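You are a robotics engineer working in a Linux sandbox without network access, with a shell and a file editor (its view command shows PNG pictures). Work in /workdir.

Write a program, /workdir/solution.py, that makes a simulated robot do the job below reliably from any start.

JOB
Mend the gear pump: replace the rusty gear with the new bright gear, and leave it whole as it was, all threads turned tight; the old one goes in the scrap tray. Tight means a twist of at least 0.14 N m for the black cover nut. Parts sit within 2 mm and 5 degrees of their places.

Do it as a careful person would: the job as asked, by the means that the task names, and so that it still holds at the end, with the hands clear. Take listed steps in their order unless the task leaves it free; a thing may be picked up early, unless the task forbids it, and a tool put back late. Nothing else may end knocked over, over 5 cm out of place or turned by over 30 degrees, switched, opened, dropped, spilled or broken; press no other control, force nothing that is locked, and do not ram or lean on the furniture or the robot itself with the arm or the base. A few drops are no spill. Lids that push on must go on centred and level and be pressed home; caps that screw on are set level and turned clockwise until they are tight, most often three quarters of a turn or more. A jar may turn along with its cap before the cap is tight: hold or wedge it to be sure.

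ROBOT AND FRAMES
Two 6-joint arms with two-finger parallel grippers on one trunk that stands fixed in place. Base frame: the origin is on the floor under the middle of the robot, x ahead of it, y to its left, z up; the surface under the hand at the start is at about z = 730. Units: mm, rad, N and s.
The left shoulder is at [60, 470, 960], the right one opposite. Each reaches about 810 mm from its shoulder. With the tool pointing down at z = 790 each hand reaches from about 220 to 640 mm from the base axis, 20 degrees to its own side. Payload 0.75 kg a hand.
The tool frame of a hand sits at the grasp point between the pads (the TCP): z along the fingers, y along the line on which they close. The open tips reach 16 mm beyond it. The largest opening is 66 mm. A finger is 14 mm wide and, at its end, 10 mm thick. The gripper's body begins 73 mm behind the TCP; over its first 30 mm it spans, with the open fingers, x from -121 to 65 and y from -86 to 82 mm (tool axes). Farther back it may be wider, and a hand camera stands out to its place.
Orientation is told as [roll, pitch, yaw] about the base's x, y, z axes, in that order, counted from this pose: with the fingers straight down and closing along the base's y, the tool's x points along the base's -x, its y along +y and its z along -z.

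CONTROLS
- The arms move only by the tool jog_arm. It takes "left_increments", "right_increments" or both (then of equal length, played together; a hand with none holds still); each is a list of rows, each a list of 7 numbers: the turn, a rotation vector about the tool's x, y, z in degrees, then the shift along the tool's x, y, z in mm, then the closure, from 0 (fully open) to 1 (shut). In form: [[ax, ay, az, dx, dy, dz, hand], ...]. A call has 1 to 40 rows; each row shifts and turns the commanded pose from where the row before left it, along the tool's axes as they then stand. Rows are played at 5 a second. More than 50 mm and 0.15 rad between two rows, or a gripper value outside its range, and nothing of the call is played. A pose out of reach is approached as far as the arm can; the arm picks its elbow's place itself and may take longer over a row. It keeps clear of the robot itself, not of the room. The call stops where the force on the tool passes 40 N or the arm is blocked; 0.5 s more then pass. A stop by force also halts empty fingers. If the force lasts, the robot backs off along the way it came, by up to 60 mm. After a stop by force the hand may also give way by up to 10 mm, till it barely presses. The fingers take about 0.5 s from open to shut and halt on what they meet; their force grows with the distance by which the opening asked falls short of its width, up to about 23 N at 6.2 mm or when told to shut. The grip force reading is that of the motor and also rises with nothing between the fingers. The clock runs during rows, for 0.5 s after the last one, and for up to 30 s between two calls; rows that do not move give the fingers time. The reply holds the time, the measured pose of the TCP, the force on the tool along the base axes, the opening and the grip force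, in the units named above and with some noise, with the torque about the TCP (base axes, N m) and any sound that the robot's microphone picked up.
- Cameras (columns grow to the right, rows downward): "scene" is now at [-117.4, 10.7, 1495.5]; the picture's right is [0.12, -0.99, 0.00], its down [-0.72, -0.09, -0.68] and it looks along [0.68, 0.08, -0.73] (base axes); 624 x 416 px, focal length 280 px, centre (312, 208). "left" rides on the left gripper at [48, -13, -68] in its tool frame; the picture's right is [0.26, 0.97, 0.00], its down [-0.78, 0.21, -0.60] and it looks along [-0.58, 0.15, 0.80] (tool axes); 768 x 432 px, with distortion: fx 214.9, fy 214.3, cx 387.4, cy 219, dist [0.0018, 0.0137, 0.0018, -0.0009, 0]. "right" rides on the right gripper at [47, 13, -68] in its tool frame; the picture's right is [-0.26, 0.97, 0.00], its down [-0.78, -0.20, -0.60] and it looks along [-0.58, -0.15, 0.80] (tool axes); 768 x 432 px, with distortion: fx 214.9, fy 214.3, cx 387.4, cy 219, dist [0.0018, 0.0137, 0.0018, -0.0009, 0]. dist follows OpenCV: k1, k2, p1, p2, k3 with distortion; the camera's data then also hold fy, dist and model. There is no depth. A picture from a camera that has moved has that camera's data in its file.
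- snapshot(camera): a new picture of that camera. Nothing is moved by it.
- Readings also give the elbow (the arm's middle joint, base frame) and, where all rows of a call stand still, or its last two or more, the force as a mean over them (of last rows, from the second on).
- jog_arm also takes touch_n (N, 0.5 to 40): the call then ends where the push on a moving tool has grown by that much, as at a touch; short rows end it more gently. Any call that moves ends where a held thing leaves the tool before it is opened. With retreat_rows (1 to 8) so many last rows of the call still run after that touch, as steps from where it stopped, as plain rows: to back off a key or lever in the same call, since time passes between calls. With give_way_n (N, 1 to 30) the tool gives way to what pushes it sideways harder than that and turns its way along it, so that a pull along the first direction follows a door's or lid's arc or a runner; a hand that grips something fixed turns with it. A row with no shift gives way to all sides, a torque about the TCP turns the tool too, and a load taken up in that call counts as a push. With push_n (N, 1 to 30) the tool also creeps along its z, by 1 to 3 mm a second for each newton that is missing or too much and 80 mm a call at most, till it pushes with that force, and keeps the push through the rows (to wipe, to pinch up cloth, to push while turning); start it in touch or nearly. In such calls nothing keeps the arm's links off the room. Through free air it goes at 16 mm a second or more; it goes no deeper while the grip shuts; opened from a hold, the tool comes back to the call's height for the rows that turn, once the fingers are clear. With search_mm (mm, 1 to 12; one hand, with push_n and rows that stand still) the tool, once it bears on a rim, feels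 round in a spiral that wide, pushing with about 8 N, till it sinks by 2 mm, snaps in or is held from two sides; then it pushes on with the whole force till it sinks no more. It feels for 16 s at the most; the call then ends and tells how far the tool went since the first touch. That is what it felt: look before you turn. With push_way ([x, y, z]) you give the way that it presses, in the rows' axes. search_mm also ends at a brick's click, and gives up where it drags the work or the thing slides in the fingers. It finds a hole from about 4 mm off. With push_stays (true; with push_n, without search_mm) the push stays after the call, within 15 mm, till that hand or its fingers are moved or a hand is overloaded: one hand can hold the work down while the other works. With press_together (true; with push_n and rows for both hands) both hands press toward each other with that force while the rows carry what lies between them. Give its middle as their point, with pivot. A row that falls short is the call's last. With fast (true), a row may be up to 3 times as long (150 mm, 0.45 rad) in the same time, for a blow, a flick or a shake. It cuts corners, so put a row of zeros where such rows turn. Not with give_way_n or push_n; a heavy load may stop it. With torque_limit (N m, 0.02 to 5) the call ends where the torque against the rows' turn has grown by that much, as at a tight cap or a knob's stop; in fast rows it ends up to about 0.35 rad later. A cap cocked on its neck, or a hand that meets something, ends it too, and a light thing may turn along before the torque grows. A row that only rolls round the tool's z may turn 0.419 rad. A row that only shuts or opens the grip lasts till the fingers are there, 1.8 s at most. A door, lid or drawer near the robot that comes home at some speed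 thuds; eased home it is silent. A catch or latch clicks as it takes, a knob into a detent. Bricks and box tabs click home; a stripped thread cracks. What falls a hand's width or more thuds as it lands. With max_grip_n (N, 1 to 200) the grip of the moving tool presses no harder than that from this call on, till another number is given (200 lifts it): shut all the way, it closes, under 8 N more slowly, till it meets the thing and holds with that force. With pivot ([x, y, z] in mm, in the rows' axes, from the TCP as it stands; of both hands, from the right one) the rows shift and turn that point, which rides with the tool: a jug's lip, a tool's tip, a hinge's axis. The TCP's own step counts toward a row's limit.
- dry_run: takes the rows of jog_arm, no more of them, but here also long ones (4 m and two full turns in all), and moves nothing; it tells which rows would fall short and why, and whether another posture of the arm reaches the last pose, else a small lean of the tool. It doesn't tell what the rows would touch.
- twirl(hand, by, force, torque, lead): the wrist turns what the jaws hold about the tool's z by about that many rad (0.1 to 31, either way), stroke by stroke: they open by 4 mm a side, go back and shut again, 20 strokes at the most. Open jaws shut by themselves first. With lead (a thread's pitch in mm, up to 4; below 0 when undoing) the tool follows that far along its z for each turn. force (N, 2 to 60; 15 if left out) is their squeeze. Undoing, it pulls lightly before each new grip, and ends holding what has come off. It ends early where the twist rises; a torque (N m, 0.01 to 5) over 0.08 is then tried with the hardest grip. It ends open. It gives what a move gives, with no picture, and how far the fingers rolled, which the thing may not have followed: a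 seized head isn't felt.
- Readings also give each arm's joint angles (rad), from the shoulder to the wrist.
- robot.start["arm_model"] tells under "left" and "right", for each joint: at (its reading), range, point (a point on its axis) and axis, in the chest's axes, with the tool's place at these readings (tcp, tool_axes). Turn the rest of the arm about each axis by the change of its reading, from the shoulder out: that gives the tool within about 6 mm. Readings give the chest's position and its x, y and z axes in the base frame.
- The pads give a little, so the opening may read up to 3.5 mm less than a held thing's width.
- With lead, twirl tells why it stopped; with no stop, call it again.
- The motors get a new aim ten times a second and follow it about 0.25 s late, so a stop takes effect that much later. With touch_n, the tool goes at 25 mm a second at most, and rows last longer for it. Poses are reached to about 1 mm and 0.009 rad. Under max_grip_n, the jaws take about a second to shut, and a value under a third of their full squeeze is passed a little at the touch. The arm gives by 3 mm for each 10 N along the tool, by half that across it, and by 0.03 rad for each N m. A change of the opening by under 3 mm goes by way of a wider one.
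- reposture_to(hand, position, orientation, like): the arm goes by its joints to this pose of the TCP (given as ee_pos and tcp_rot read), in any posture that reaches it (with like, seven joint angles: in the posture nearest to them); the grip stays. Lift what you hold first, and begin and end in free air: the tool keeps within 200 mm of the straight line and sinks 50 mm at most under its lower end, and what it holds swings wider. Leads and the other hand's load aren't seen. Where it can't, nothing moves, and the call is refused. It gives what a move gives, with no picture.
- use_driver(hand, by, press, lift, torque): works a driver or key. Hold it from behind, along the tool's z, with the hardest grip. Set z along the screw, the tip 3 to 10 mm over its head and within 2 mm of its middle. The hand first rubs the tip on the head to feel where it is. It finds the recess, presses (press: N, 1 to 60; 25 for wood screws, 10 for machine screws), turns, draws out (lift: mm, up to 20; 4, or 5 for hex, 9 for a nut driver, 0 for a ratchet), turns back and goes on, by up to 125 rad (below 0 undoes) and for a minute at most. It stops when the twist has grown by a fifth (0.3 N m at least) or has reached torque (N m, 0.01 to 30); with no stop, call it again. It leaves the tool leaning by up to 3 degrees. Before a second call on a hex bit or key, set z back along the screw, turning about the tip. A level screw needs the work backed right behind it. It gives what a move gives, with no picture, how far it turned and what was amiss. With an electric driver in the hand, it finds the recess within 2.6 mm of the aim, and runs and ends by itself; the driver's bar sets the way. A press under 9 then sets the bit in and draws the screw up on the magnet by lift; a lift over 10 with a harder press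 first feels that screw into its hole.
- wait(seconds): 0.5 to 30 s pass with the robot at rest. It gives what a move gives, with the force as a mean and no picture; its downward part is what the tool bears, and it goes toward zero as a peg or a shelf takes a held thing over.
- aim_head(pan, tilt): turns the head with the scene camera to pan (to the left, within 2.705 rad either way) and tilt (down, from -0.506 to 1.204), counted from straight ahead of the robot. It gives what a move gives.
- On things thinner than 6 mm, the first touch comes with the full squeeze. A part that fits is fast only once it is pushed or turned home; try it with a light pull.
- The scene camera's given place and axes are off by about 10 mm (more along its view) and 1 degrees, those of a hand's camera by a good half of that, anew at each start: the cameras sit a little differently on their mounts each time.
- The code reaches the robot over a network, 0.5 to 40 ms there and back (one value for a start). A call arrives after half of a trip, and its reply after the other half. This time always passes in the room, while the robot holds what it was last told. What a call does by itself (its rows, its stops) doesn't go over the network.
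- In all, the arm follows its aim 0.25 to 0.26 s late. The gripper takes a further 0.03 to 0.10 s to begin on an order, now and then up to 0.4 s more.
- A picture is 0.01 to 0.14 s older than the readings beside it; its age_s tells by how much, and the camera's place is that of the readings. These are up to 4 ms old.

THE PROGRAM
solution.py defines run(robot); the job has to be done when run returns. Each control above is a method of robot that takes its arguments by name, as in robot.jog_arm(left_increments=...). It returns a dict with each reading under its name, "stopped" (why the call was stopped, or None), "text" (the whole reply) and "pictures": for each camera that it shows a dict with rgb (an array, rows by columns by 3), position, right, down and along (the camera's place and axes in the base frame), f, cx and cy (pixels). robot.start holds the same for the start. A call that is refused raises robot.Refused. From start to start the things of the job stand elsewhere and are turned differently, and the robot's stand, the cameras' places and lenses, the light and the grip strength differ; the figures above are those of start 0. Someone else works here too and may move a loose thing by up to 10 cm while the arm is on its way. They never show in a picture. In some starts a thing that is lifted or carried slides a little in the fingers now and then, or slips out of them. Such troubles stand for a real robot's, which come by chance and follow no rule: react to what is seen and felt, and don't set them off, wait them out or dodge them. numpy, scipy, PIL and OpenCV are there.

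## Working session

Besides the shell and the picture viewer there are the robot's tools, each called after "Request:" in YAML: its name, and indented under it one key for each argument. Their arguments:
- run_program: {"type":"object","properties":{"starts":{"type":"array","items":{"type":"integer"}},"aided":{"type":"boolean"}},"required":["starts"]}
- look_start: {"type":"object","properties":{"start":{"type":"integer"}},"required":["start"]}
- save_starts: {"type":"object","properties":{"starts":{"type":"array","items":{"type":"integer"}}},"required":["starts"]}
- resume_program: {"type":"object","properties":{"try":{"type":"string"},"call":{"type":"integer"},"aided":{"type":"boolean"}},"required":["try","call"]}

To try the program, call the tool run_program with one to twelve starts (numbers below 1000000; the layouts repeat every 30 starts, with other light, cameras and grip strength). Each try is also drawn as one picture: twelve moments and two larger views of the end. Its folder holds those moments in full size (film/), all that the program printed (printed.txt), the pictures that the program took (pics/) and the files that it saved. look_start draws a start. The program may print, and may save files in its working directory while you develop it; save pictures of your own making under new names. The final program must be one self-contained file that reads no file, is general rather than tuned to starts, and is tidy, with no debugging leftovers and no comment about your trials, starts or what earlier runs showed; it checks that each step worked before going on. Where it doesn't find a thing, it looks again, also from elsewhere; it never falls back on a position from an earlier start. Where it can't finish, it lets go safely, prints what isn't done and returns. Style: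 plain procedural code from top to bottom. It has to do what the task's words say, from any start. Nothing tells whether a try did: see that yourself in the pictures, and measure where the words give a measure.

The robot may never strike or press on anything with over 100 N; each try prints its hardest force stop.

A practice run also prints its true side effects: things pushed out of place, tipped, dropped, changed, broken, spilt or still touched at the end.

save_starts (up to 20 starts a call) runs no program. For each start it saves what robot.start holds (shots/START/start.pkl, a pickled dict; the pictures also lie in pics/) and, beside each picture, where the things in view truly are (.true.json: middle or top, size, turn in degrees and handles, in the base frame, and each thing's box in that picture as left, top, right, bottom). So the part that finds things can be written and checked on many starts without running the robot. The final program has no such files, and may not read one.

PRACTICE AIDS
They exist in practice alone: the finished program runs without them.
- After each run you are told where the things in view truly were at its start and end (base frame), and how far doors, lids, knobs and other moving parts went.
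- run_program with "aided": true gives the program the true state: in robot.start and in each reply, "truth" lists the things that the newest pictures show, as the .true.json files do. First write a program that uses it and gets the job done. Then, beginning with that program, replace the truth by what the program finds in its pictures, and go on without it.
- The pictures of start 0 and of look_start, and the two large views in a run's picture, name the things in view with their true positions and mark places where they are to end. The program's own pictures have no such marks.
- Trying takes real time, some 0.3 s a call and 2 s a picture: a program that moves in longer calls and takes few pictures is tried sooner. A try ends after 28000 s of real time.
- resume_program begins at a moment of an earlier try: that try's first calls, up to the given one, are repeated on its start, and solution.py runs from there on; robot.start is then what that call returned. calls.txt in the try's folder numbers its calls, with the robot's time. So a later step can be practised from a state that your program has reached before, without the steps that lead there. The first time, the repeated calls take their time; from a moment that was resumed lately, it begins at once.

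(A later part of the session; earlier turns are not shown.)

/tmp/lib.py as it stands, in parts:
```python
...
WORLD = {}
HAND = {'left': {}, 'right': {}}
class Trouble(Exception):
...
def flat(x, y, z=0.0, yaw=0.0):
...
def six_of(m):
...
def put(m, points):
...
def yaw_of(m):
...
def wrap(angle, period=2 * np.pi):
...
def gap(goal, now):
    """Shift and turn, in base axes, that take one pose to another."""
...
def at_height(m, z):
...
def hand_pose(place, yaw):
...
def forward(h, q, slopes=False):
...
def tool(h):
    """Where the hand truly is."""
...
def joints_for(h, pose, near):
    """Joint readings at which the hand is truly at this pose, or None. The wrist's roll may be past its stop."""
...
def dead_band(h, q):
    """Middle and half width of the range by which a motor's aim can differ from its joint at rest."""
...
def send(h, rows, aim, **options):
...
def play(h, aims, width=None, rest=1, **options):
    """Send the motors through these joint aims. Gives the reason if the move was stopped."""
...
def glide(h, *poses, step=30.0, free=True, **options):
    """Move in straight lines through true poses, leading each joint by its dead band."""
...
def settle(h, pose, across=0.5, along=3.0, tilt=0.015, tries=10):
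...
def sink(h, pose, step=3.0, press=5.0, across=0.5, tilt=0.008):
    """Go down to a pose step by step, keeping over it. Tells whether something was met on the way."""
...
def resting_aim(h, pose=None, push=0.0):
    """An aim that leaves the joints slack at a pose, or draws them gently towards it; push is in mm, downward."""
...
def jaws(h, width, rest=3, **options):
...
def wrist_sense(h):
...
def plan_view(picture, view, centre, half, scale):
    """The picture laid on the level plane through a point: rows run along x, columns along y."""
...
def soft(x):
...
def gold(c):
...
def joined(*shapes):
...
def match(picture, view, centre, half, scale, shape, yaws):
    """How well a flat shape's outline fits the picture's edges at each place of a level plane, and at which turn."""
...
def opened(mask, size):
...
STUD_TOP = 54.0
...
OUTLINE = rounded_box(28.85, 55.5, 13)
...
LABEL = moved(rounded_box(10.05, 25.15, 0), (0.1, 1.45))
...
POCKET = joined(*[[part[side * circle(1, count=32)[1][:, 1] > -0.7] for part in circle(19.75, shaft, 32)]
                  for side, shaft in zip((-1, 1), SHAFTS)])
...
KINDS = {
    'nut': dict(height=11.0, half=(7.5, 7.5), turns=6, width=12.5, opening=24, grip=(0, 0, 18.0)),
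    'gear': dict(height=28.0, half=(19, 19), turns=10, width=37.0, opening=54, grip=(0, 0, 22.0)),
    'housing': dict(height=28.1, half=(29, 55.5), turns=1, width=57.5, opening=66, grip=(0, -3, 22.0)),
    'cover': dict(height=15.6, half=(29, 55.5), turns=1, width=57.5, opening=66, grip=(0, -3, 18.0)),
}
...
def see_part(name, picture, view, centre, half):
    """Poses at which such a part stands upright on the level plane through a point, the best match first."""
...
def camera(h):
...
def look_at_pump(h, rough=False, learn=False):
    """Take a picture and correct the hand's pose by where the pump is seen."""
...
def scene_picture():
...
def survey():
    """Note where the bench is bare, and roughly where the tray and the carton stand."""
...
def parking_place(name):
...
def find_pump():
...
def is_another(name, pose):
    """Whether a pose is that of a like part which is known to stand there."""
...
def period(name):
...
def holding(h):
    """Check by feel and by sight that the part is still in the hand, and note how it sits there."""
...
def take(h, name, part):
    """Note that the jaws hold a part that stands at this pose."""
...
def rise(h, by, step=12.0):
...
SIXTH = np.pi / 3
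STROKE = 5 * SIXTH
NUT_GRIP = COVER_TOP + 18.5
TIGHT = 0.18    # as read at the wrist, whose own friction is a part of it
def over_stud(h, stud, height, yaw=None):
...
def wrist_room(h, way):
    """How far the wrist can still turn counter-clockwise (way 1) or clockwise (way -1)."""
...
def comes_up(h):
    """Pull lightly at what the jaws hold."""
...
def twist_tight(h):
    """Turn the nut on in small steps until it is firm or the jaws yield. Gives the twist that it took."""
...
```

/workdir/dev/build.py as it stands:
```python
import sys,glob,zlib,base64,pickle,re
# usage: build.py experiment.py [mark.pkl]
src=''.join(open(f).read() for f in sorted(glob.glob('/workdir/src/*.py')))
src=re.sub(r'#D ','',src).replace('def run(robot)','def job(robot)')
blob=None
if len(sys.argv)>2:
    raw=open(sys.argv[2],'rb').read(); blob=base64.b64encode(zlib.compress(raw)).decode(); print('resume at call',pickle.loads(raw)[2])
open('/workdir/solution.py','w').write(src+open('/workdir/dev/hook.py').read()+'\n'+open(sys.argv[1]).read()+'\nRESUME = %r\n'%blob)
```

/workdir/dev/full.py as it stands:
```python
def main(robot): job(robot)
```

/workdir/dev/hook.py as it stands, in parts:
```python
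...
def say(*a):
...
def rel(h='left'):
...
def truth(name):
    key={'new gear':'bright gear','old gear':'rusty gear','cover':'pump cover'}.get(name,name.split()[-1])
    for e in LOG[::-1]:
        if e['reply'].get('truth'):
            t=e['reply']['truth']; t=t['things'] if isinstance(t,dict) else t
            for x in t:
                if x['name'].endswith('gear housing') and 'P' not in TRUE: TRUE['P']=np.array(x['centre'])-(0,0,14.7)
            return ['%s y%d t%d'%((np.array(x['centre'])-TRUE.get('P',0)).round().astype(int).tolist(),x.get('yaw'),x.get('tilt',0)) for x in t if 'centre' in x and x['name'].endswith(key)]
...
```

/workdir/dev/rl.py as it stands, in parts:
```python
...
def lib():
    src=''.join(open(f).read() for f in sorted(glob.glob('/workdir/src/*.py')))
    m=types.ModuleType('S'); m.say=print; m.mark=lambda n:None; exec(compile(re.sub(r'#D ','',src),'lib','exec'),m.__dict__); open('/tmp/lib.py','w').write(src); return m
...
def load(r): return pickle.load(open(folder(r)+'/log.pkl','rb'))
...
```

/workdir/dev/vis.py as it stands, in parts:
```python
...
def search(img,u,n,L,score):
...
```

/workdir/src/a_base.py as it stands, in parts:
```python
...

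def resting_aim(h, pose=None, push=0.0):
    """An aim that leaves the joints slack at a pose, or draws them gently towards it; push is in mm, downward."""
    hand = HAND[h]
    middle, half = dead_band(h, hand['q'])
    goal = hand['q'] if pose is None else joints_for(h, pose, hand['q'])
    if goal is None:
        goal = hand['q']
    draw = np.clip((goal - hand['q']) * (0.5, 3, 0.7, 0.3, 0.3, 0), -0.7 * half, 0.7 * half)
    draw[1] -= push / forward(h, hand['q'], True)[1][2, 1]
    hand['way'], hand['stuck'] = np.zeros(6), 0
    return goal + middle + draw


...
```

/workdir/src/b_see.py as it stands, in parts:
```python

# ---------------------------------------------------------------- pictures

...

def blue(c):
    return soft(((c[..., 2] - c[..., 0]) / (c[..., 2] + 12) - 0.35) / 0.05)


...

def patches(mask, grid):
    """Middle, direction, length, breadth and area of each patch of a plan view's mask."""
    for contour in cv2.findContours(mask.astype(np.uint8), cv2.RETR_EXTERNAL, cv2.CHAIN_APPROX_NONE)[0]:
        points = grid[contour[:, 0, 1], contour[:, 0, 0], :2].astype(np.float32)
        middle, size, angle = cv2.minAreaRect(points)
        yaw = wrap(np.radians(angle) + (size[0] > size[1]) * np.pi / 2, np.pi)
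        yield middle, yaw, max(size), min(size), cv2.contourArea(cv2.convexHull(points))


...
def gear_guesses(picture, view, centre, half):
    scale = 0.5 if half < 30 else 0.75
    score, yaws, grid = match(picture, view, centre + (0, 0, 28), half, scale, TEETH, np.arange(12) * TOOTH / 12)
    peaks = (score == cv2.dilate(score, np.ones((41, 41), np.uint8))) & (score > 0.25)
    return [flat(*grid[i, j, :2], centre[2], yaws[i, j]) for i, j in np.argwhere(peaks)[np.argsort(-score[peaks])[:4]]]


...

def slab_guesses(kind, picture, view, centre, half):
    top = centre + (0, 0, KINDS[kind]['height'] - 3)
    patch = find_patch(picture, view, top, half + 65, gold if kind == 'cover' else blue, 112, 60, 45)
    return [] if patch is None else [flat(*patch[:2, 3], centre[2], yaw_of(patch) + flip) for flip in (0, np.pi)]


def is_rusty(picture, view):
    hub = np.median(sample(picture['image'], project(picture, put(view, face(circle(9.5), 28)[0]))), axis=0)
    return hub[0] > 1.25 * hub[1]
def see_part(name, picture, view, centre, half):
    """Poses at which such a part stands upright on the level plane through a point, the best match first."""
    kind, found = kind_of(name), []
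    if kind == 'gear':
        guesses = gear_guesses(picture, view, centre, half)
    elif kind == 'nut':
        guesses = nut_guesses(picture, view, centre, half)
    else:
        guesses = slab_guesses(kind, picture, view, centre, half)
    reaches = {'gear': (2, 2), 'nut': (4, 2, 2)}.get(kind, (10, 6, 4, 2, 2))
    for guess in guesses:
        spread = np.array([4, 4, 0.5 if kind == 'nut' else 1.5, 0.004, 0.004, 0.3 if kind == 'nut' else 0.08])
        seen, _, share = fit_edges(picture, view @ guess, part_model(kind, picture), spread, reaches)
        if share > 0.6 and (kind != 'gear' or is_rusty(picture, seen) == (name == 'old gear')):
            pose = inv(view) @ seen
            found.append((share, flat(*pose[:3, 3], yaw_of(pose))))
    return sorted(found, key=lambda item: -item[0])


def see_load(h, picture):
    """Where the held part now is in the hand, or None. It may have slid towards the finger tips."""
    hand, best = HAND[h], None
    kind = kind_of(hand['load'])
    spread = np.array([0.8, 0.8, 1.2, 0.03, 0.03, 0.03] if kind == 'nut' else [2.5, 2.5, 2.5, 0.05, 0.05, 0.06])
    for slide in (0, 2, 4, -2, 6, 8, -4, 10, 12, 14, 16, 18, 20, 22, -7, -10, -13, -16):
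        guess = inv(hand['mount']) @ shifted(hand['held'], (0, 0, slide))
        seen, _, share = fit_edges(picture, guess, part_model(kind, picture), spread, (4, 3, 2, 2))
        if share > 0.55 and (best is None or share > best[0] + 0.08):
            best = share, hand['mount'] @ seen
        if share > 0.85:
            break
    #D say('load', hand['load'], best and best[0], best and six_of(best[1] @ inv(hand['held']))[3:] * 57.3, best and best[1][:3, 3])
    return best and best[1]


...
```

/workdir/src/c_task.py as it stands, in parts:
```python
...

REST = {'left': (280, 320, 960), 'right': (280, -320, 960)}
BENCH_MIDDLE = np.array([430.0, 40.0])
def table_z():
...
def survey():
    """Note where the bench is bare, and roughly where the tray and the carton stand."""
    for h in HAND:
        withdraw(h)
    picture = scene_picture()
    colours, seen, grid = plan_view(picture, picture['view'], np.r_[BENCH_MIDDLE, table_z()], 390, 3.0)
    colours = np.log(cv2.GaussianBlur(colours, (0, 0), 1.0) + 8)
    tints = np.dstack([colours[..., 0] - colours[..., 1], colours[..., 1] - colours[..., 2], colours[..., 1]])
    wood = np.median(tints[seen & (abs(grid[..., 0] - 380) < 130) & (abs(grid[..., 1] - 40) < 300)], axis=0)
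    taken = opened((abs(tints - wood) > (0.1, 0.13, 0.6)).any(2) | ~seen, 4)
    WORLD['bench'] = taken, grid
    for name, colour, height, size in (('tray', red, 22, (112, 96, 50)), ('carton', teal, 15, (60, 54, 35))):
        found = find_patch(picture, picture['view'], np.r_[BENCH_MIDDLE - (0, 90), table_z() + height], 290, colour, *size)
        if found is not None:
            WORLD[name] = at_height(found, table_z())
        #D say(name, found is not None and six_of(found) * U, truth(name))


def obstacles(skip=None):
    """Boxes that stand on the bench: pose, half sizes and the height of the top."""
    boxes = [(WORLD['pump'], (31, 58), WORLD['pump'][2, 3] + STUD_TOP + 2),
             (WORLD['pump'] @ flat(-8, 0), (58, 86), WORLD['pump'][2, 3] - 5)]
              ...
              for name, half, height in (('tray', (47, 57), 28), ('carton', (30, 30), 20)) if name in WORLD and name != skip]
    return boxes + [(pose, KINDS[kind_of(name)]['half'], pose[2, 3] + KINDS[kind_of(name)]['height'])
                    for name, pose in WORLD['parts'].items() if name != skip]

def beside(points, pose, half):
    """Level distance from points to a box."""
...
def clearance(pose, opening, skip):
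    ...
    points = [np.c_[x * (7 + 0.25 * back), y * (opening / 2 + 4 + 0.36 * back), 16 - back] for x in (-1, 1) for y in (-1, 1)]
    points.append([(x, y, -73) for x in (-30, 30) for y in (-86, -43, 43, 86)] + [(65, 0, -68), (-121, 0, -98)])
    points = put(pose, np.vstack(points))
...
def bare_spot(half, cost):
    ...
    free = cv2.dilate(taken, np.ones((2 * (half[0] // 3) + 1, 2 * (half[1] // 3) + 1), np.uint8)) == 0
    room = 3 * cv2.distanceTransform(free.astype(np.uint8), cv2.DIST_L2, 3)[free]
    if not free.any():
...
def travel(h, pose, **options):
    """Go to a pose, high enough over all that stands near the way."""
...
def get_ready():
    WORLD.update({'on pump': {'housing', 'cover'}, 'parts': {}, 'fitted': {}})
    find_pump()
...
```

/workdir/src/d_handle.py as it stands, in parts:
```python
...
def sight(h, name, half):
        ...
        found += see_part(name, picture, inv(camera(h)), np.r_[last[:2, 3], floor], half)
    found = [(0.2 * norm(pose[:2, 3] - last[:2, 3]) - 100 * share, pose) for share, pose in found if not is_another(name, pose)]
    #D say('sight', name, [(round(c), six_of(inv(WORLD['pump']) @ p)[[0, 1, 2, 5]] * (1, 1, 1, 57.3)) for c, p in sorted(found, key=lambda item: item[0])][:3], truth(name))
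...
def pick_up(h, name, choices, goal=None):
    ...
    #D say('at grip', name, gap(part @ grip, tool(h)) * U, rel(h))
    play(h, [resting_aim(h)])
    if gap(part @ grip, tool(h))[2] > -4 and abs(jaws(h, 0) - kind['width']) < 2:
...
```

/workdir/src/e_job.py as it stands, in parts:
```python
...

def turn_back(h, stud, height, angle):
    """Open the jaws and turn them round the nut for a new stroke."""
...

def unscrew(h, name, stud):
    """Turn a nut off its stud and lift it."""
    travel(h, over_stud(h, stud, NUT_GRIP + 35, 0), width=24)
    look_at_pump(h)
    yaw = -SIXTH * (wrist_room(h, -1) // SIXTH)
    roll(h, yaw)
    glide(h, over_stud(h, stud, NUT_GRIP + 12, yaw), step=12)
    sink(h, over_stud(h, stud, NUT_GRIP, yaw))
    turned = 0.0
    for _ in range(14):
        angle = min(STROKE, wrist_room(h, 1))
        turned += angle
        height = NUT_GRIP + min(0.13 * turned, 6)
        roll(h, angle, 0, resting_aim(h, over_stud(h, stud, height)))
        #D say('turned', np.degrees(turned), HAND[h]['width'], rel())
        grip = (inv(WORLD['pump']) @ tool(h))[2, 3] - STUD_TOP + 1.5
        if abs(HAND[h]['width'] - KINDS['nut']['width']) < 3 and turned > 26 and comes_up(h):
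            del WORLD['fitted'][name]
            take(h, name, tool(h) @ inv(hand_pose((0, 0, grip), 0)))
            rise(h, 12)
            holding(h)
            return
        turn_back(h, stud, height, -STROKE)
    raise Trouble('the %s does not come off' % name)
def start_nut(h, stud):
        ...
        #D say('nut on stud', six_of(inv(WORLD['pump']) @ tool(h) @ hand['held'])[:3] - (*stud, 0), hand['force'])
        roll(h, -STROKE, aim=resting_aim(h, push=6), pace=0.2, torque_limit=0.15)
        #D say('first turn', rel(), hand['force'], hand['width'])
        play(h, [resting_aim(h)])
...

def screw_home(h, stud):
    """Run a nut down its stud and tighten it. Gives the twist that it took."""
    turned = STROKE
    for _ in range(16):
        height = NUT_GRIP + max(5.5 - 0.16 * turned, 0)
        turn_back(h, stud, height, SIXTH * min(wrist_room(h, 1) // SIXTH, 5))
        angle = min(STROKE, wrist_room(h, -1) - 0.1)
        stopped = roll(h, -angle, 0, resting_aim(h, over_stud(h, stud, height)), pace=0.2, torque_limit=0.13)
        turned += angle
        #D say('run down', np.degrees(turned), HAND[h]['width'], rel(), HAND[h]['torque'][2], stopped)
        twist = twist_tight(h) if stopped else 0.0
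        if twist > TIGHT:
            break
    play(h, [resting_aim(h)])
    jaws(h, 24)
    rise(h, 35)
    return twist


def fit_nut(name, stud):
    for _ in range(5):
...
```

View /tmp/a.png

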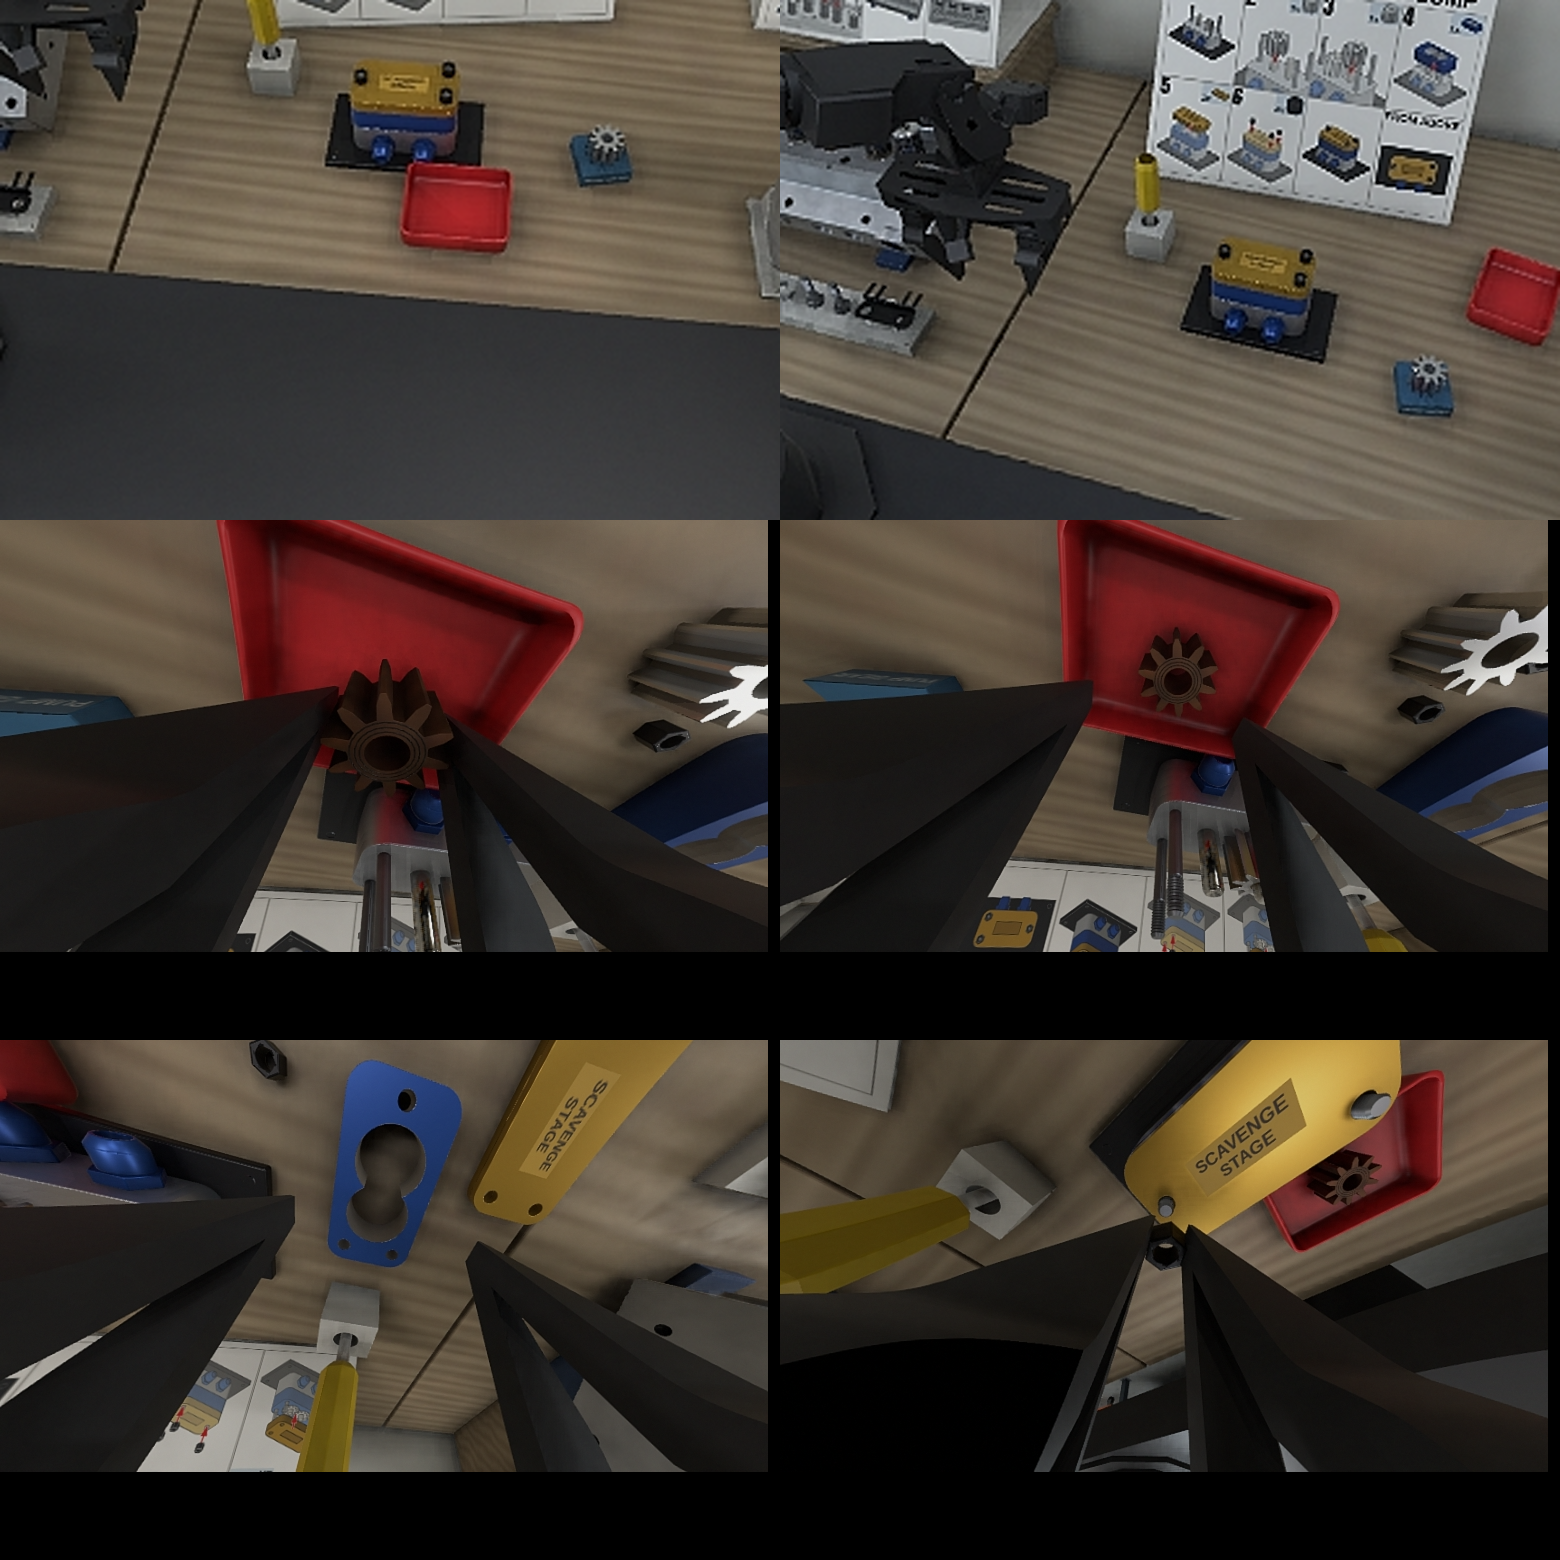

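```bash
cd /workdir; cat > dev/ed.py <<'E'
import re
def sub(f,a,b,n=1):
    p='/workdir/src/'+f+'.py'; s=open(p).read()
    assert s.count(a)>=1,(f,a[:60])
    assert n==0 or s.count(a)==n,(f,a[:60],s.count(a))
    open(p,'w').write(s.replace(a,b))
def fun(f,name,new):
    """replace a whole top-level function"""
    p='/workdir/src/'+f+'.py'; s=open(p).read()
    m=re.search(r'^def %s\(.*?(?=^\S|\Z)'%name,s,re.S|re.M) and re.search(r'^def %s\([^\n]*\n(?:[ \t][^\n]*\n|\n)*'%name,s+'\n',re.M)
    assert m,name
    open(p,'w').write(s[:m.start()]+(new.strip('\n')+'\n\n\n' if new.strip() else '')+s[m.end():])
E
python - <<'E'
import sys; sys.path.insert(0,'/workdir/dev'); from ed import *
fun('a_base','resting_aim','''
def slacken(h, pose=None, width=None, push=0.0):
    """Leave the joints slack where they are, or draw them gently towards a pose; push is in mm, downward."""
    hand = HAND[h]
    middle, half = dead_band(h, hand['q'])
    goal = None if pose is None else joints_for(h, pose, hand['q'])
    goal = hand['q'] if goal is None else np.r_[goal[:5], hand['q'][5]]
    draw = np.clip((goal - hand['q']) * (0.5, 3, 0.7, 0.3, 0.3, 0), -0.7 * half, 0.7 * half)
    draw[1] -= push / forward(h, hand['q'], True)[1][2, 1]
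    hand['way'], hand['stuck'] = np.zeros(6), 0
    play(h, [hand['aim']] * 2 * (width is not None) + [goal + middle + draw], width=width, rest=0)
''')
fun('a_base','roll','''
def roll(h, angle, pace=0.4, **options):
    """Turn the wrist alone, counter-clockwise as seen from above."""
    hand, count = HAND[h], int(abs(angle) / pace) + 1
    rows = [[0, 0, float(-np.degrees(angle) / count), 0, 0, 0, hand['closure']]] * count
    hand['way'] = np.r_[hand['way'][:5], np.sign(angle) * wrist_sense(h)]
    return send(h, rows, hand['aim'] + np.eye(6)[5] * angle * wrist_sense(h), **options)
''')
for f in ('d_handle','e_job'): sub(f,"play(h, [resting_aim(h)])","slacken(h)",0)
fun('b_see','slab_guesses','''
def slab_guesses(kind, picture, view, centre, half):
    top, shape = centre + (0, 0, KINDS[kind]['height']), joined(OUTLINE, LABEL if kind == 'cover' else POCKET)
    score, yaws, grid = match(picture, view, top, half, 1.5, shape, np.arange(48) * np.pi / 48)
    colours, seen, _ = plan_view(picture, view, top, half, 1.5)
    score = score * np.minimum(cv2.blur((gold if kind == 'cover' else blue)(colours) * seen, (41, 41)), 0.25)
    return [flat(*grid[i, j, :2], centre[2], yaws[i, j] + flip) for i, j in peaks(score, 21, 0.03, 2) for flip in (0, np.pi)]
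''')
sub('b_see',"def patches(mask, grid):",'''def peaks(score, size, least, most):
    found = (score == cv2.dilate(score, np.ones((size, size), np.uint8))) & (score > least)
    return np.argwhere(found)[np.argsort(-score[found])[:most]]


def patches(mask, grid):''')
sub('b_see','''    peaks = (score == cv2.dilate(score, np.ones((41, 41), np.uint8))) & (score > 0.25)
    return [flat(*grid[i, j, :2], centre[2], yaws[i, j]) for i, j in np.argwhere(peaks)[np.argsort(-score[peaks])[:4]]]''',
'''    return [flat(*grid[i, j, :2], centre[2], yaws[i, j]) for i, j in peaks(score, 41, 0.25, 4)]''')
sub('b_see',"if share > 0.55 and (best is None or share > best[0] + 0.08):","if share > (0.77 if slide and kind == 'nut' else 0.55) and (best is None or share > best[0] + 0.08):")
sub('c_task','''        #D say(name, found''','''    colours, seen, grid = plan_view(picture, picture['view'], np.r_[BENCH_MIDDLE, table_z() + 110], 270, 2.0)
    WORLD['tall'] = [flat(*middle) for middle, _, long, short, area in patches(opened((gold(colours) > 0.5) & seen, 3), grid)
                     if long > 40 and short < 42 and beside(np.r_[middle, 0], WORLD['pump'], (31, 58)) > 25]
    #D say('tall', [(inv(WORLD['pump']) @ t)[:2, 3] for t in WORLD['tall']])
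        #D say(name, found''')
p='/workdir/src/c_task.py'; s=open(p).read(); s=re.sub(r"        #D say\(name, found.*\n","",s); open(p,'w').write(s)
sub('c_task','''"""Note where the bench is bare, and roughly where the tray and the carton stand."""''','''"""Note where the bench is bare, and roughly where the tray, the carton and the upright nut driver stand."""''')
sub('c_task',"    return boxes + [(pose,","    boxes += [(pose, (22, 22), table_z() + 150) for pose in WORLD['tall']]\n    return boxes + [(pose,")
sub('c_task',"'parts': {}, 'fitted': {}})","'parts': {}, 'fitted': {}, 'tall': []})")
sub('c_task',"+ [(65, 0, -68), (-121, 0, -98)])","+ [(65, y, -68) for y in (-25, 25)]\n                  + [(x, y, -98) for x in (-60, -90, -121) for y in (-25, 25)])")
sub('c_task','''    room = 3 * cv2''','''    for pose in WORLD['tall']:
        free &= beside(grid, pose, (0, 0)) > 165
    room = 3 * cv2''')
fun('e_job','turn_back','''
def new_stroke(h, stud, height, angle):
    """Open the jaws, turn them round the nut and shut them again. A hand that is not at the nut comes down on it anew."""
    if norm(gap(over_stud(h, stud, height), tool(h))[:3]) > 6:
        slacken(h)
        glide(h, at_height(tool(h), WORLD['pump'][2, 3] + NUT_GRIP + 35), step=12, free=False)
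        jaws(h, 24)
        roll(h, angle)
        glide(h, over_stud(h, stud, height + 16), step=12)
        sink(h, over_stud(h, stud, height))
    else:
        slacken(h, over_stud(h, stud, height), width=22)
        roll(h, angle)
        settle(h, over_stud(h, stud, height), across=1.2, along=3, tilt=0.03, tries=3)
    slacken(h, over_stud(h, stud, height), width=0)
    return abs(HAND[h]['width'] - KINDS['nut']['width']) < 3
''')
fun('e_job','unscrew','''
def unscrew(h, name, stud):
    """Turn a nut off its stud and lift it."""
    travel(h, over_stud(h, stud, NUT_GRIP + 35, 0), width=24)
    look_at_pump(h)
    turned = 0.0
    for _ in range(14):
        if not new_stroke(h, stud, NUT_GRIP + min(0.15 * turned, 6), -SIXTH * min((wrist_room(h, -1) + 0.1) // SIXTH, 5)):
            rise(h, 25)
            continue
        angle = min(STROKE, wrist_room(h, 1))
        roll(h, angle)
        turned += angle
        #D say('turned', np.degrees(turned), HAND[h]['width'], rel())
        grip = (inv(WORLD['pump']) @ tool(h))[2, 3] - STUD_TOP + 2
        if turned > 26 and comes_up(h):
            del WORLD['fitted'][name]
            take(h, name, tool(h) @ inv(hand_pose((0, 0, grip), 0)))
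            rise(h, 12)
            holding(h)
            return
    raise Trouble('the %s does not come off' % name)
''')
sub('e_job',"        roll(h, -STROKE, aim=resting_aim(h, push=6), pace=0.2, torque_limit=0.15)\n","        slacken(h, push=6)\n        roll(h, -STROKE, pace=0.2, torque_limit=0.15)\n")
fun('e_job','screw_home','''
def screw_home(h, stud):
    """Run a nut down its stud and tighten it. Gives the twist that it took."""
    turned, twist = STROKE, 0.0
    for _ in range(16):
        if not new_stroke(h, stud, NUT_GRIP + max(5.0 - 0.16 * turned, 0), SIXTH * min((wrist_room(h, 1) + 0.1) // SIXTH, 5)):
            rise(h, 25)
            continue
        angle = min(STROKE, wrist_room(h, -1) - 0.1)
        stopped = roll(h, -angle, pace=0.2, torque_limit=0.13)
        turned += angle
        #D say('run down', np.degrees(turned), HAND[h]['width'], rel(), HAND[h]['torque'][2], stopped)
        twist = twist_tight(h) if stopped and HAND[h]['width'] > 10 else 0.0
        if twist > TIGHT:
            break
    slacken(h)
    jaws(h, 24)
    rise(h, 35)
    return twist
''')
E
cat > /tmp/v.py <<'E'
import sys,time; sys.path.insert(0,'dev'); from rl import *
S=lib(); S.truth=lambda n:''; 
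for s in (2,4,1):
  for e in load(f'021_start{s}'):
    if e['name']=='snapshot' and e['stack'][-3]=='sight':
        p=pic(S,e); names=[n for n in S.WORLD['parts'] if n in('cover','housing') and S.norm(S.WORLD['parts'][n][:2,3]-S.tool('left')[:2,3])<45]
        for n in names[:1]:
            t=time.time(); f=S.see_part(n,p,S.inv(S.camera('left')),S.WORLD['parts'][n][:3,3],130 if e['stack'][-4]=='find_part' else 25)
            print(s,e['n'],n,[(round(a,2),(S.six_of(S.inv(S.WORLD['pump'])@m)[[0,1,2,5]]*(1,1,1,57.3)).round(0).tolist()) for a,m in f[:2]],round(time.time()-t,1))
E
python /tmp/v.py | awk 'NR<12 || NR>26'
```

```text
2 272 cover [(np.float64(0.76), [-0.0, -1.0, 29.0, -0.0]), (np.float64(0.64), [-0.0, -1.0, 29.0, 180.0])] 0.7
2 274 cover [(np.float64(0.8), [-0.0, 1.0, 28.0, -0.0]), (np.float64(0.68), [-0.0, 1.0, 28.0, 180.0])] 0.4
2 309 housing [(np.float64(0.81), [-0.0, -0.0, 1.0, -0.0]), (np.float64(0.65), [-0.0, -0.0, 1.0, 180.0])] 0.7
2 311 housing [(np.float64(0.77), [0.0, -0.0, 2.0, -0.0])] 0.7
2 313 housing [(np.float64(0.77), [-1.0, 0.0, 1.0, -0.0])] 0.4
2 315 housing [(np.float64(0.84), [-1.0, -0.0, 1.0, -0.0]), (np.float64(0.62), [-1.0, -0.0, 1.0, 180.0])] 0.7
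2 317 housing [(np.float64(0.78), [-1.0, -0.0, 1.0, -0.0])] 0.7
2 319 housing [(np.float64(0.76), [-0.0, 1.0, 1.0, -0.0])] 0.3
2 321 housing [(np.float64(0.82), [-1.0, 0.0, 0.0, -0.0]), (np.float64(0.66), [-0.0, -0.0, 0.0, 180.0])] 0.7
2 323 housing [(np.float64(0.68), [0.0, -0.0, 2.0, -0.0])] 0.9
2 325 housing [(np.float64(0.76), [-0.0, 0.0, 1.0, -0.0])] 0.4
4 277 cover [(np.float64(0.78), [0.0, -1.0, 28.0, -0.0]), (np.float64(0.65), [0.0, -1.0, 28.0, 180.0])] 1.2
4 279 cover [(np.float64(0.84), [0.0, 0.0, 29.0, 0.0]), (np.float64(0.7), [1.0, 0.0, 29.0, -180.0])] 0.4
4 312 housing [(np.float64(0.86), [0.0, -1.0, 2.0, 0.0]), (np.float64(0.64), [0.0, -1.0, 2.0, -180.0])] 1.0
4 314 housing [(np.float64(0.8), [0.0, -0.0, 2.0, 0.0])] 1.1
4 316 housing [(np.float64(0.83), [0.0, -0.0, 2.0, 0.0])] 0.4
4 495 housing [(np.float64(0.96), [-114.0, 158.0, -46.0, 90.0]), (np.float64(0.68), [-114.0, 158.0, -46.0, -90.0])] 1.0
4 497 housing [(np.float64(0.91), [-114.0, 158.0, -46.0, 90.0]), (np.float64(0.66), [-114.0, 158.0, -46.0, -90.0])] 0.3
4 520 housing [(np.float64(0.96), [-112.0, 155.0, -47.0, 79.0]), (np.float64(0.67), [-112.0, 155.0, -46.0, -101.0])] 0.9
4 522 housing [(np.float64(0.91), [-112.0, 155.0, -46.0, 79.0]), (np.float64(0.66), [-112.0, 155.0, -46.0, -101.0])] 0.3
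4 547 housing [(np.float64(0.93), [-112.0, 179.0, -47.0, 97.0]), (np.float64(0.66), [-112.0, 179.0, -47.0, -83.0])] 0.9
4 549 housing [(np.float64(0.91), [-112.0, 179.0, -46.0, 97.0]), (np.float64(0.67), [-112.0, 179.0, -46.0, -83.0])] 0.3
4 567 housing [(np.float64(0.96), [-113.0, 178.0, -47.0, 97.0]), (np.float64(0.69), [-113.0, 178.0, -46.0, -83.0])] 1.0
4 569 housing [(np.float64(0.94), [-112.0, 178.0, -46.0, 97.0]), (np.float64(0.67), [-112.0, 178.0, -46.0, -83.0])] 0.3
4 623 housing [(np.float64(0.83), [-0.0, -1.0, 1.0, 0.0])] 0.4
4 625 cover [(np.float64(1.0), [-116.0, 252.0, -47.0, 91.0]), (np.float64(0.73), [-116.0, 252.0, -47.0, -89.0])] 0.8
4 627 cover [(np.float64(0.97), [-115.0, 251.0, -47.0, 90.0]), (np.float64(0.71), [-115.0, 252.0, -47.0, -89.0])] 0.3
4 669 cover [(np.float64(0.82), [1.0, -0.0, 29.0, -0.0]), (np.float64(0.71), [1.0, -0.0, 28.0, 180.0])] 0.3
1 273 cover [(np.float64(0.73), [1.0, 1.0, 27.0, -0.0]), (np.float64(0.65), [1.0, 1.0, 27.0, 180.0])] 0.8
1 275 cover [(np.float64(0.82), [0.0, -0.0, 28.0, -0.0]), (np.float64(0.64), [0.0, -0.0, 28.0, 180.0])] 0.4
1 308 housing [(np.float64(0.8), [0.0, 0.0, 1.0, 0.0])] 0.9
1 310 housing [(np.float64(0.81), [1.0, 0.0, 1.0, 0.0])] 1.0
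1 312 housing [(np.float64(0.81), [0.0, 0.0, 0.0, -0.0])] 0.6
1 455 housing [(np.float64(0.94), [-61.0, 160.0, -47.0, 90.0]), (np.float64(0.67), [-61.0, 160.0, -47.0, -90.0])] 1.0
1 457 housing [(np.float64(0.93), [-61.0, 160.0, -47.0, 90.0]), (np.float64(0.72), [-60.0, 160.0, -47.0, -90.0])] 0.4
1 507 housing [(np.float64(0.82), [0.0, -1.0, 1.0, -0.0]), (np.float64(0.64), [0.0, -1.0, 1.0, 180.0])] 0.4
1 509 cover [(np.float64(0.99), [-115.0, 249.0, -48.0, 90.0]), (np.float64(0.73), [-115.0, 249.0, -48.0, -90.0])] 1.0
1 511 cover [(np.float64(0.98), [-116.0, 250.0, -48.0, 90.0]), (np.float64(0.7), [-116.0, 250.0, -48.0, -90.0])] 0.4
1 562 cover [(np.float64(0.8), [1.0, -0.0, 29.0, 0.0]), (np.float64(0.65), [1.0, -0.0, 29.0, -180.0])] 0.5
```

```bash
cd /workdir; python - <<'E'
import sys; sys.path.insert(0,'/workdir/dev'); from ed import *
sub('d_handle',"""    found = [(0.2 * norm(pose[:2, 3] - last[:2, 3]) - 100 * share, pose) for share, pose in found if not is_another(name, pose)]""",
"""    found = [(0.2 * norm(pose[:2, 3] - last[:2, 3]) + 2 * abs(wrap(yaw_of(pose) - yaw_of(last), period(name))) - 100 * share, pose)
             for share, pose in found if not is_another(name, pose)]""")
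E
cat > dev/plan30.py <<'E'
import sys; sys.path.insert(0,'/workdir/dev'); from rl import *
S=lib(); S.truth=lambda n:''; S.say=lambda *a:None
e=[e for e in load('021_start1') if e['name']=='snapshot'][5]; pic(S,e)
S.withdraw=lambda h:None; S.glide=lambda *a,**k:None; ims=[]
for s in range(30):
    st=pickle.load(open(f'/workdir/shots/{s}/start.pkl','rb')); p=st['pictures']['scene']
    S.snap=lambda c:dict(p,image=np.asarray(p['rgb'],np.float32))
    S.WORLD.clear(); S.WORLD.update({'on pump': {'housing', 'cover'}, 'parts': {}, 'fitted': {}, 'tall': []})
    S.find_pump(); S.WORLD['pump']=S.flat(*S.WORLD['pump'][:3,3]); S.survey(); P=S.inv(S.WORLD['pump']); out=[]
    for n in ['new gear']+S.NUTS+['cover','housing','old gear']:
        x=S.parking_place(n); S.WORLD['parts'][n]=S.flat(*x,np.pi/2*(n in('cover','housing'))); out.append(S.put(P,x)[:2].round().astype(int).tolist())
    print(s,[(P@t)[:2,3].round().astype(int).tolist() for t in S.WORLD['tall']],out)
E
python dev/plan30.py
```

```text
0 [[157, 170], [72, 165]] [[-156, -80], [-126, 85], [-93, 85], [-162, 85], [-114, 250], [-114, 160], [-156, -17]]
1 [[71, 162]] [[-151, 43], [-103, 85], [-136, 97], [-169, 97], [-115, 250], [-115, 163], [-154, -158]]
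2 [[145, 65], [75, 160]] [[-151, -112], [-124, 86], [-160, 86], [-91, 86], [-115, 251], [-115, 158], [-151, -49]]
3 [] [[-195, -218], [-126, 85], [-93, 85], [-162, 85], [-114, 250], [-114, 160], [-195, -155]]
4 [[191, -148], [81, 166]] [[-210, -181], [-126, 86], [-93, 86], [-162, 86], [-114, 251], [-114, 158], [-147, -151]]
5 [[73, 163]] [[-149, -96], [-125, 84], [-161, 84], [-92, 84], [-116, 249], [-116, 159], [-149, -33]]
6 [[127, -164], [77, 159]] [[-153, -89], [-126, 85], [-93, 85], [-162, 85], [-114, 250], [-114, 160], [-153, -26]]
7 [[73, 161]] [[-152, -38], [-125, 85], [-161, 85], [-92, 85], [-116, 250], [-116, 160], [-152, 25]]
8 [[72, 162]] [[-149, -94], [-125, 86], [-161, 86], [-92, 86], [-116, 251], [-116, 158], [-149, -31]]
9 [[175, 87], [78, 165]] [[-206, -21], [-125, 84], [-161, 84], [-92, 84], [-116, 249], [-116, 159], [-143, -21]]
10 [[78, 162]] [[-153, -36], [-126, 84], [-93, 84], [-162, 84], [-114, 249], [-114, 159], [-153, 27]]
11 [[207, 170], [128, -105], [77, 158]] [[-144, -31], [-126, 86], [-93, 86], [-159, 86], [-111, 251], [-111, 158], [-144, 32]]
12 [[65, 158]] [[-199, -210], [-124, 84], [-160, 84], [-91, 81], [-115, 249], [-115, 159], [-199, -147]]
13 [[78, 162]] [[-152, 13], [-125, 85], [-161, 85], [-92, 85], [-116, 250], [-116, 160], [-152, 322]]
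14 [[85, 164]] [[-152, -14], [-125, 85], [-161, 85], [-92, 85], [-116, 250], [-116, 160], [-161, 40]]
15 [[210, 120], [76, 161]] [[-151, -58], [-124, 86], [-160, 86], [-94, 86], [-115, 251], [-115, 158], [-151, 5]]
16 [[181, 35], [72, 159]] [[-147, -35], [-126, 85], [-93, 85], [-162, 85], [-114, 250], [-114, 160], [-147, 28]]
17 [[180, 50], [74, 158]] [[-147, 4], [-126, 85], [-93, 85], [-162, 85], [-114, 250], [-114, 160], [-156, -203]]
18 [[79, 164]] [[-152, -64], [-125, 86], [-161, 86], [-92, 86], [-116, 251], [-116, 158], [-155, -1]]
19 [[73, 161]] [[-154, -138], [-124, 84], [-160, 84], [-91, 84], [-115, 249], [-115, 159], [-154, -75]]
20 [[71, 158]] [[-148, -23], [-124, 85], [-160, 85], [-91, 85], [-115, 250], [-115, 160], [-151, 37]]
21 [[197, 80], [76, 161]] [[-147, -109], [-126, 86], [-93, 86], [-162, 86], [-114, 251], [-114, 158], [-147, -46]]
22 [[77, 158]] [[-146, 12], [-125, 84], [-161, 84], [-92, 84], [-113, 249], [-116, 159], [-146, 321]]
23 [[70, 160]] [[-146, -106], [-125, 86], [-161, 86], [-92, 86], [-116, 251], [-116, 158], [-149, -43]]
24 [[82, 163]] [[-155, -78], [-125, 84], [-161, 84], [-92, 84], [-116, 249], [-116, 159], [-152, -15]]
25 [] [[-201, -176], [-126, 85], [-93, 85], [-162, 85], [-114, 250], [-114, 160], [-147, -161]]
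26 [[75, 162]] [[-151, -123], [-124, 84], [-160, 84], [-91, 84], [-115, 249], [-115, 159], [-151, -60]]
27 [[76, 162]] [[-151, -49], [-124, 86], [-160, 86], [-91, 86], [-115, 251], [-115, 158], [-151, 14]]
28 [[150, 138], [74, 170]] [[-157, -95], [-124, 85], [-160, 85], [-91, 85], [-115, 250], [-115, 160], [-160, -32]]
29 [[73, 163]] [[-160, -53], [-124, 85], [-160, 85], [-91, 85], [-115, 250], [-115, 160], [-43, -128]]
```

```bash
cd /workdir; cat > /tmp/v.py <<'E'
exec(open('/workdir/dev/plan30.py').read().split('for s in range')[0])
for s in range(30):
    st=pickle.load(open(f'/workdir/shots/{s}/start.pkl','rb')); p=st['pictures']['scene']
    S.snap=lambda c:dict(p,image=np.asarray(p['rgb'],np.float32))
    S.WORLD.clear(); S.WORLD.update({'on pump': {'housing', 'cover'}, 'parts': {}, 'fitted': {}, 'tall': []})
    S.find_pump(); S.WORLD['pump']=S.flat(*S.WORLD['pump'][:3,3]); S.survey(); P=S.inv(S.WORLD['pump']); pp=S.scene_picture(); o=[]
    for t in S.WORLD['tall']:
        c,_,_=S.plan_view(pp,pp['view'],np.r_[t[:2,3],S.table_z()+110],4,2.0); c=np.median(c.reshape(-1,3),0)
        o.append(((P@t)[:2,3].round().astype(int).tolist(),int(c[0]),(c[1:]/c[0]).round(2).tolist()))
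    if len(o)>1: print(s,o)
E
python /tmp/v.py
```

```text
0 [([157, 170], 103, [0.7599999904632568, 0.3499999940395355]), ([72, 165], 130, [0.8199999928474426, 0.1599999964237213])]
2 [([145, 65], 112, [0.7400000095367432, 0.3700000047683716]), ([75, 160], 128, [0.8299999833106995, 0.1599999964237213])]
4 [([191, -148], 101, [0.7799999713897705, 0.3700000047683716]), ([81, 166], 127, [0.8799999952316284, 0.17000000178813934])]
6 [([127, -164], 106, [0.7200000286102295, 0.28999999165534973]), ([77, 159], 124, [0.7900000214576721, 0.18000000715255737])]
9 [([175, 87], 107, [0.75, 0.3400000035762787]), ([78, 165], 143, [0.8399999737739563, 0.1599999964237213])]
11 [([207, 170], 112, [0.7799999713897705, 0.3700000047683716]), ([128, -105], 106, [0.75, 0.3499999940395355]), ([77, 158], 122, [0.8399999737739563, 0.15000000596046448])]
15 [([210, 120], 113, [0.7400000095367432, 0.3499999940395355]), ([76, 161], 145, [0.8199999928474426, 0.1599999964237213])]
16 [([181, 35], 134, [0.75, 0.3700000047683716]), ([72, 159], 151, [0.8100000023841858, 0.17000000178813934])]
17 [([180, 50], 110, [0.75, 0.36000001430511475]), ([74, 158], 135, [0.8399999737739563, 0.17000000178813934])]
21 [([197, 80], 108, [0.7599999904632568, 0.3700000047683716]), ([76, 161], 142, [0.8500000238418579, 0.18000000715255737])]
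28 [([150, 138], 107, [0.7400000095367432, 0.3700000047683716]), ([74, 170], 125, [0.8100000023841858, 0.15000000596046448])]
```

```bash
cd /workdir; python - <<'E'
import sys; sys.path.insert(0,'/workdir/dev'); from ed import *
sub('b_see',"def blue(c):",'''def yellow(c):
    return soft(((c[..., 1] - c[..., 2]) / (c[..., 0] + 12) - 0.46) / 0.03)


def blue(c):''')
sub('c_task',"patches(opened((gold(colours) > 0.5) & seen, 3), grid)\n                     if long > 40","patches(opened((yellow(colours) > 0.5) & seen, 3), grid)\n                     if long > 30")
sub('c_task',"'left': (280, 320, 960), 'right': (280, -320, 960)","'left': (260, 380, 960), 'right': (270, -340, 960)")
E
python dev/plan30.py | cut -c1-22 | tr '\n' ' '; python dev/build.py dev/full.py
```

```text
0 [[72, 165]] [[-156,  1 [[71, 162]] [[-151,  2 [[75, 159]] [[-151,  3 [] [[-195, -218], [- 4 [[81, 165]] [[-210,  5 [[73, 162]] [[-149,  6 [[68, 155]] [[-153,  7 [[73, 160]] [[-152,  8 [[73, 161]] [[-149,  9 [[78, 165]] [[-206,  10 [[79, 161]] [[-153, 11 [[76, 158]] [[-144, 12 [[64, 158]] [[-199, 13 [[78, 162]] [[-152, 14 [[76, 164]] [[-152, 15 [[77, 160]] [[-151, 16 [[72, 159]] [[-147, 17 [[74, 158]] [[-147, 18 [[78, 163]] [[-152, 19 [[65, 158]] [[-154, 20 [[57, 152]] [[-148, 21 [[76, 161]] [[-147, 22 [[77, 158]] [[-146, 23 [[70, 160]] [[-146, 24 [[81, 162]] [[-155, 25 [[78, 160]] [[-201, 26 [[75, 163]] [[-151, 27 [[77, 162]] [[-151, 28 [[74, 169]] [[-157, 29 [[71, 162]] [[-160, 
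```

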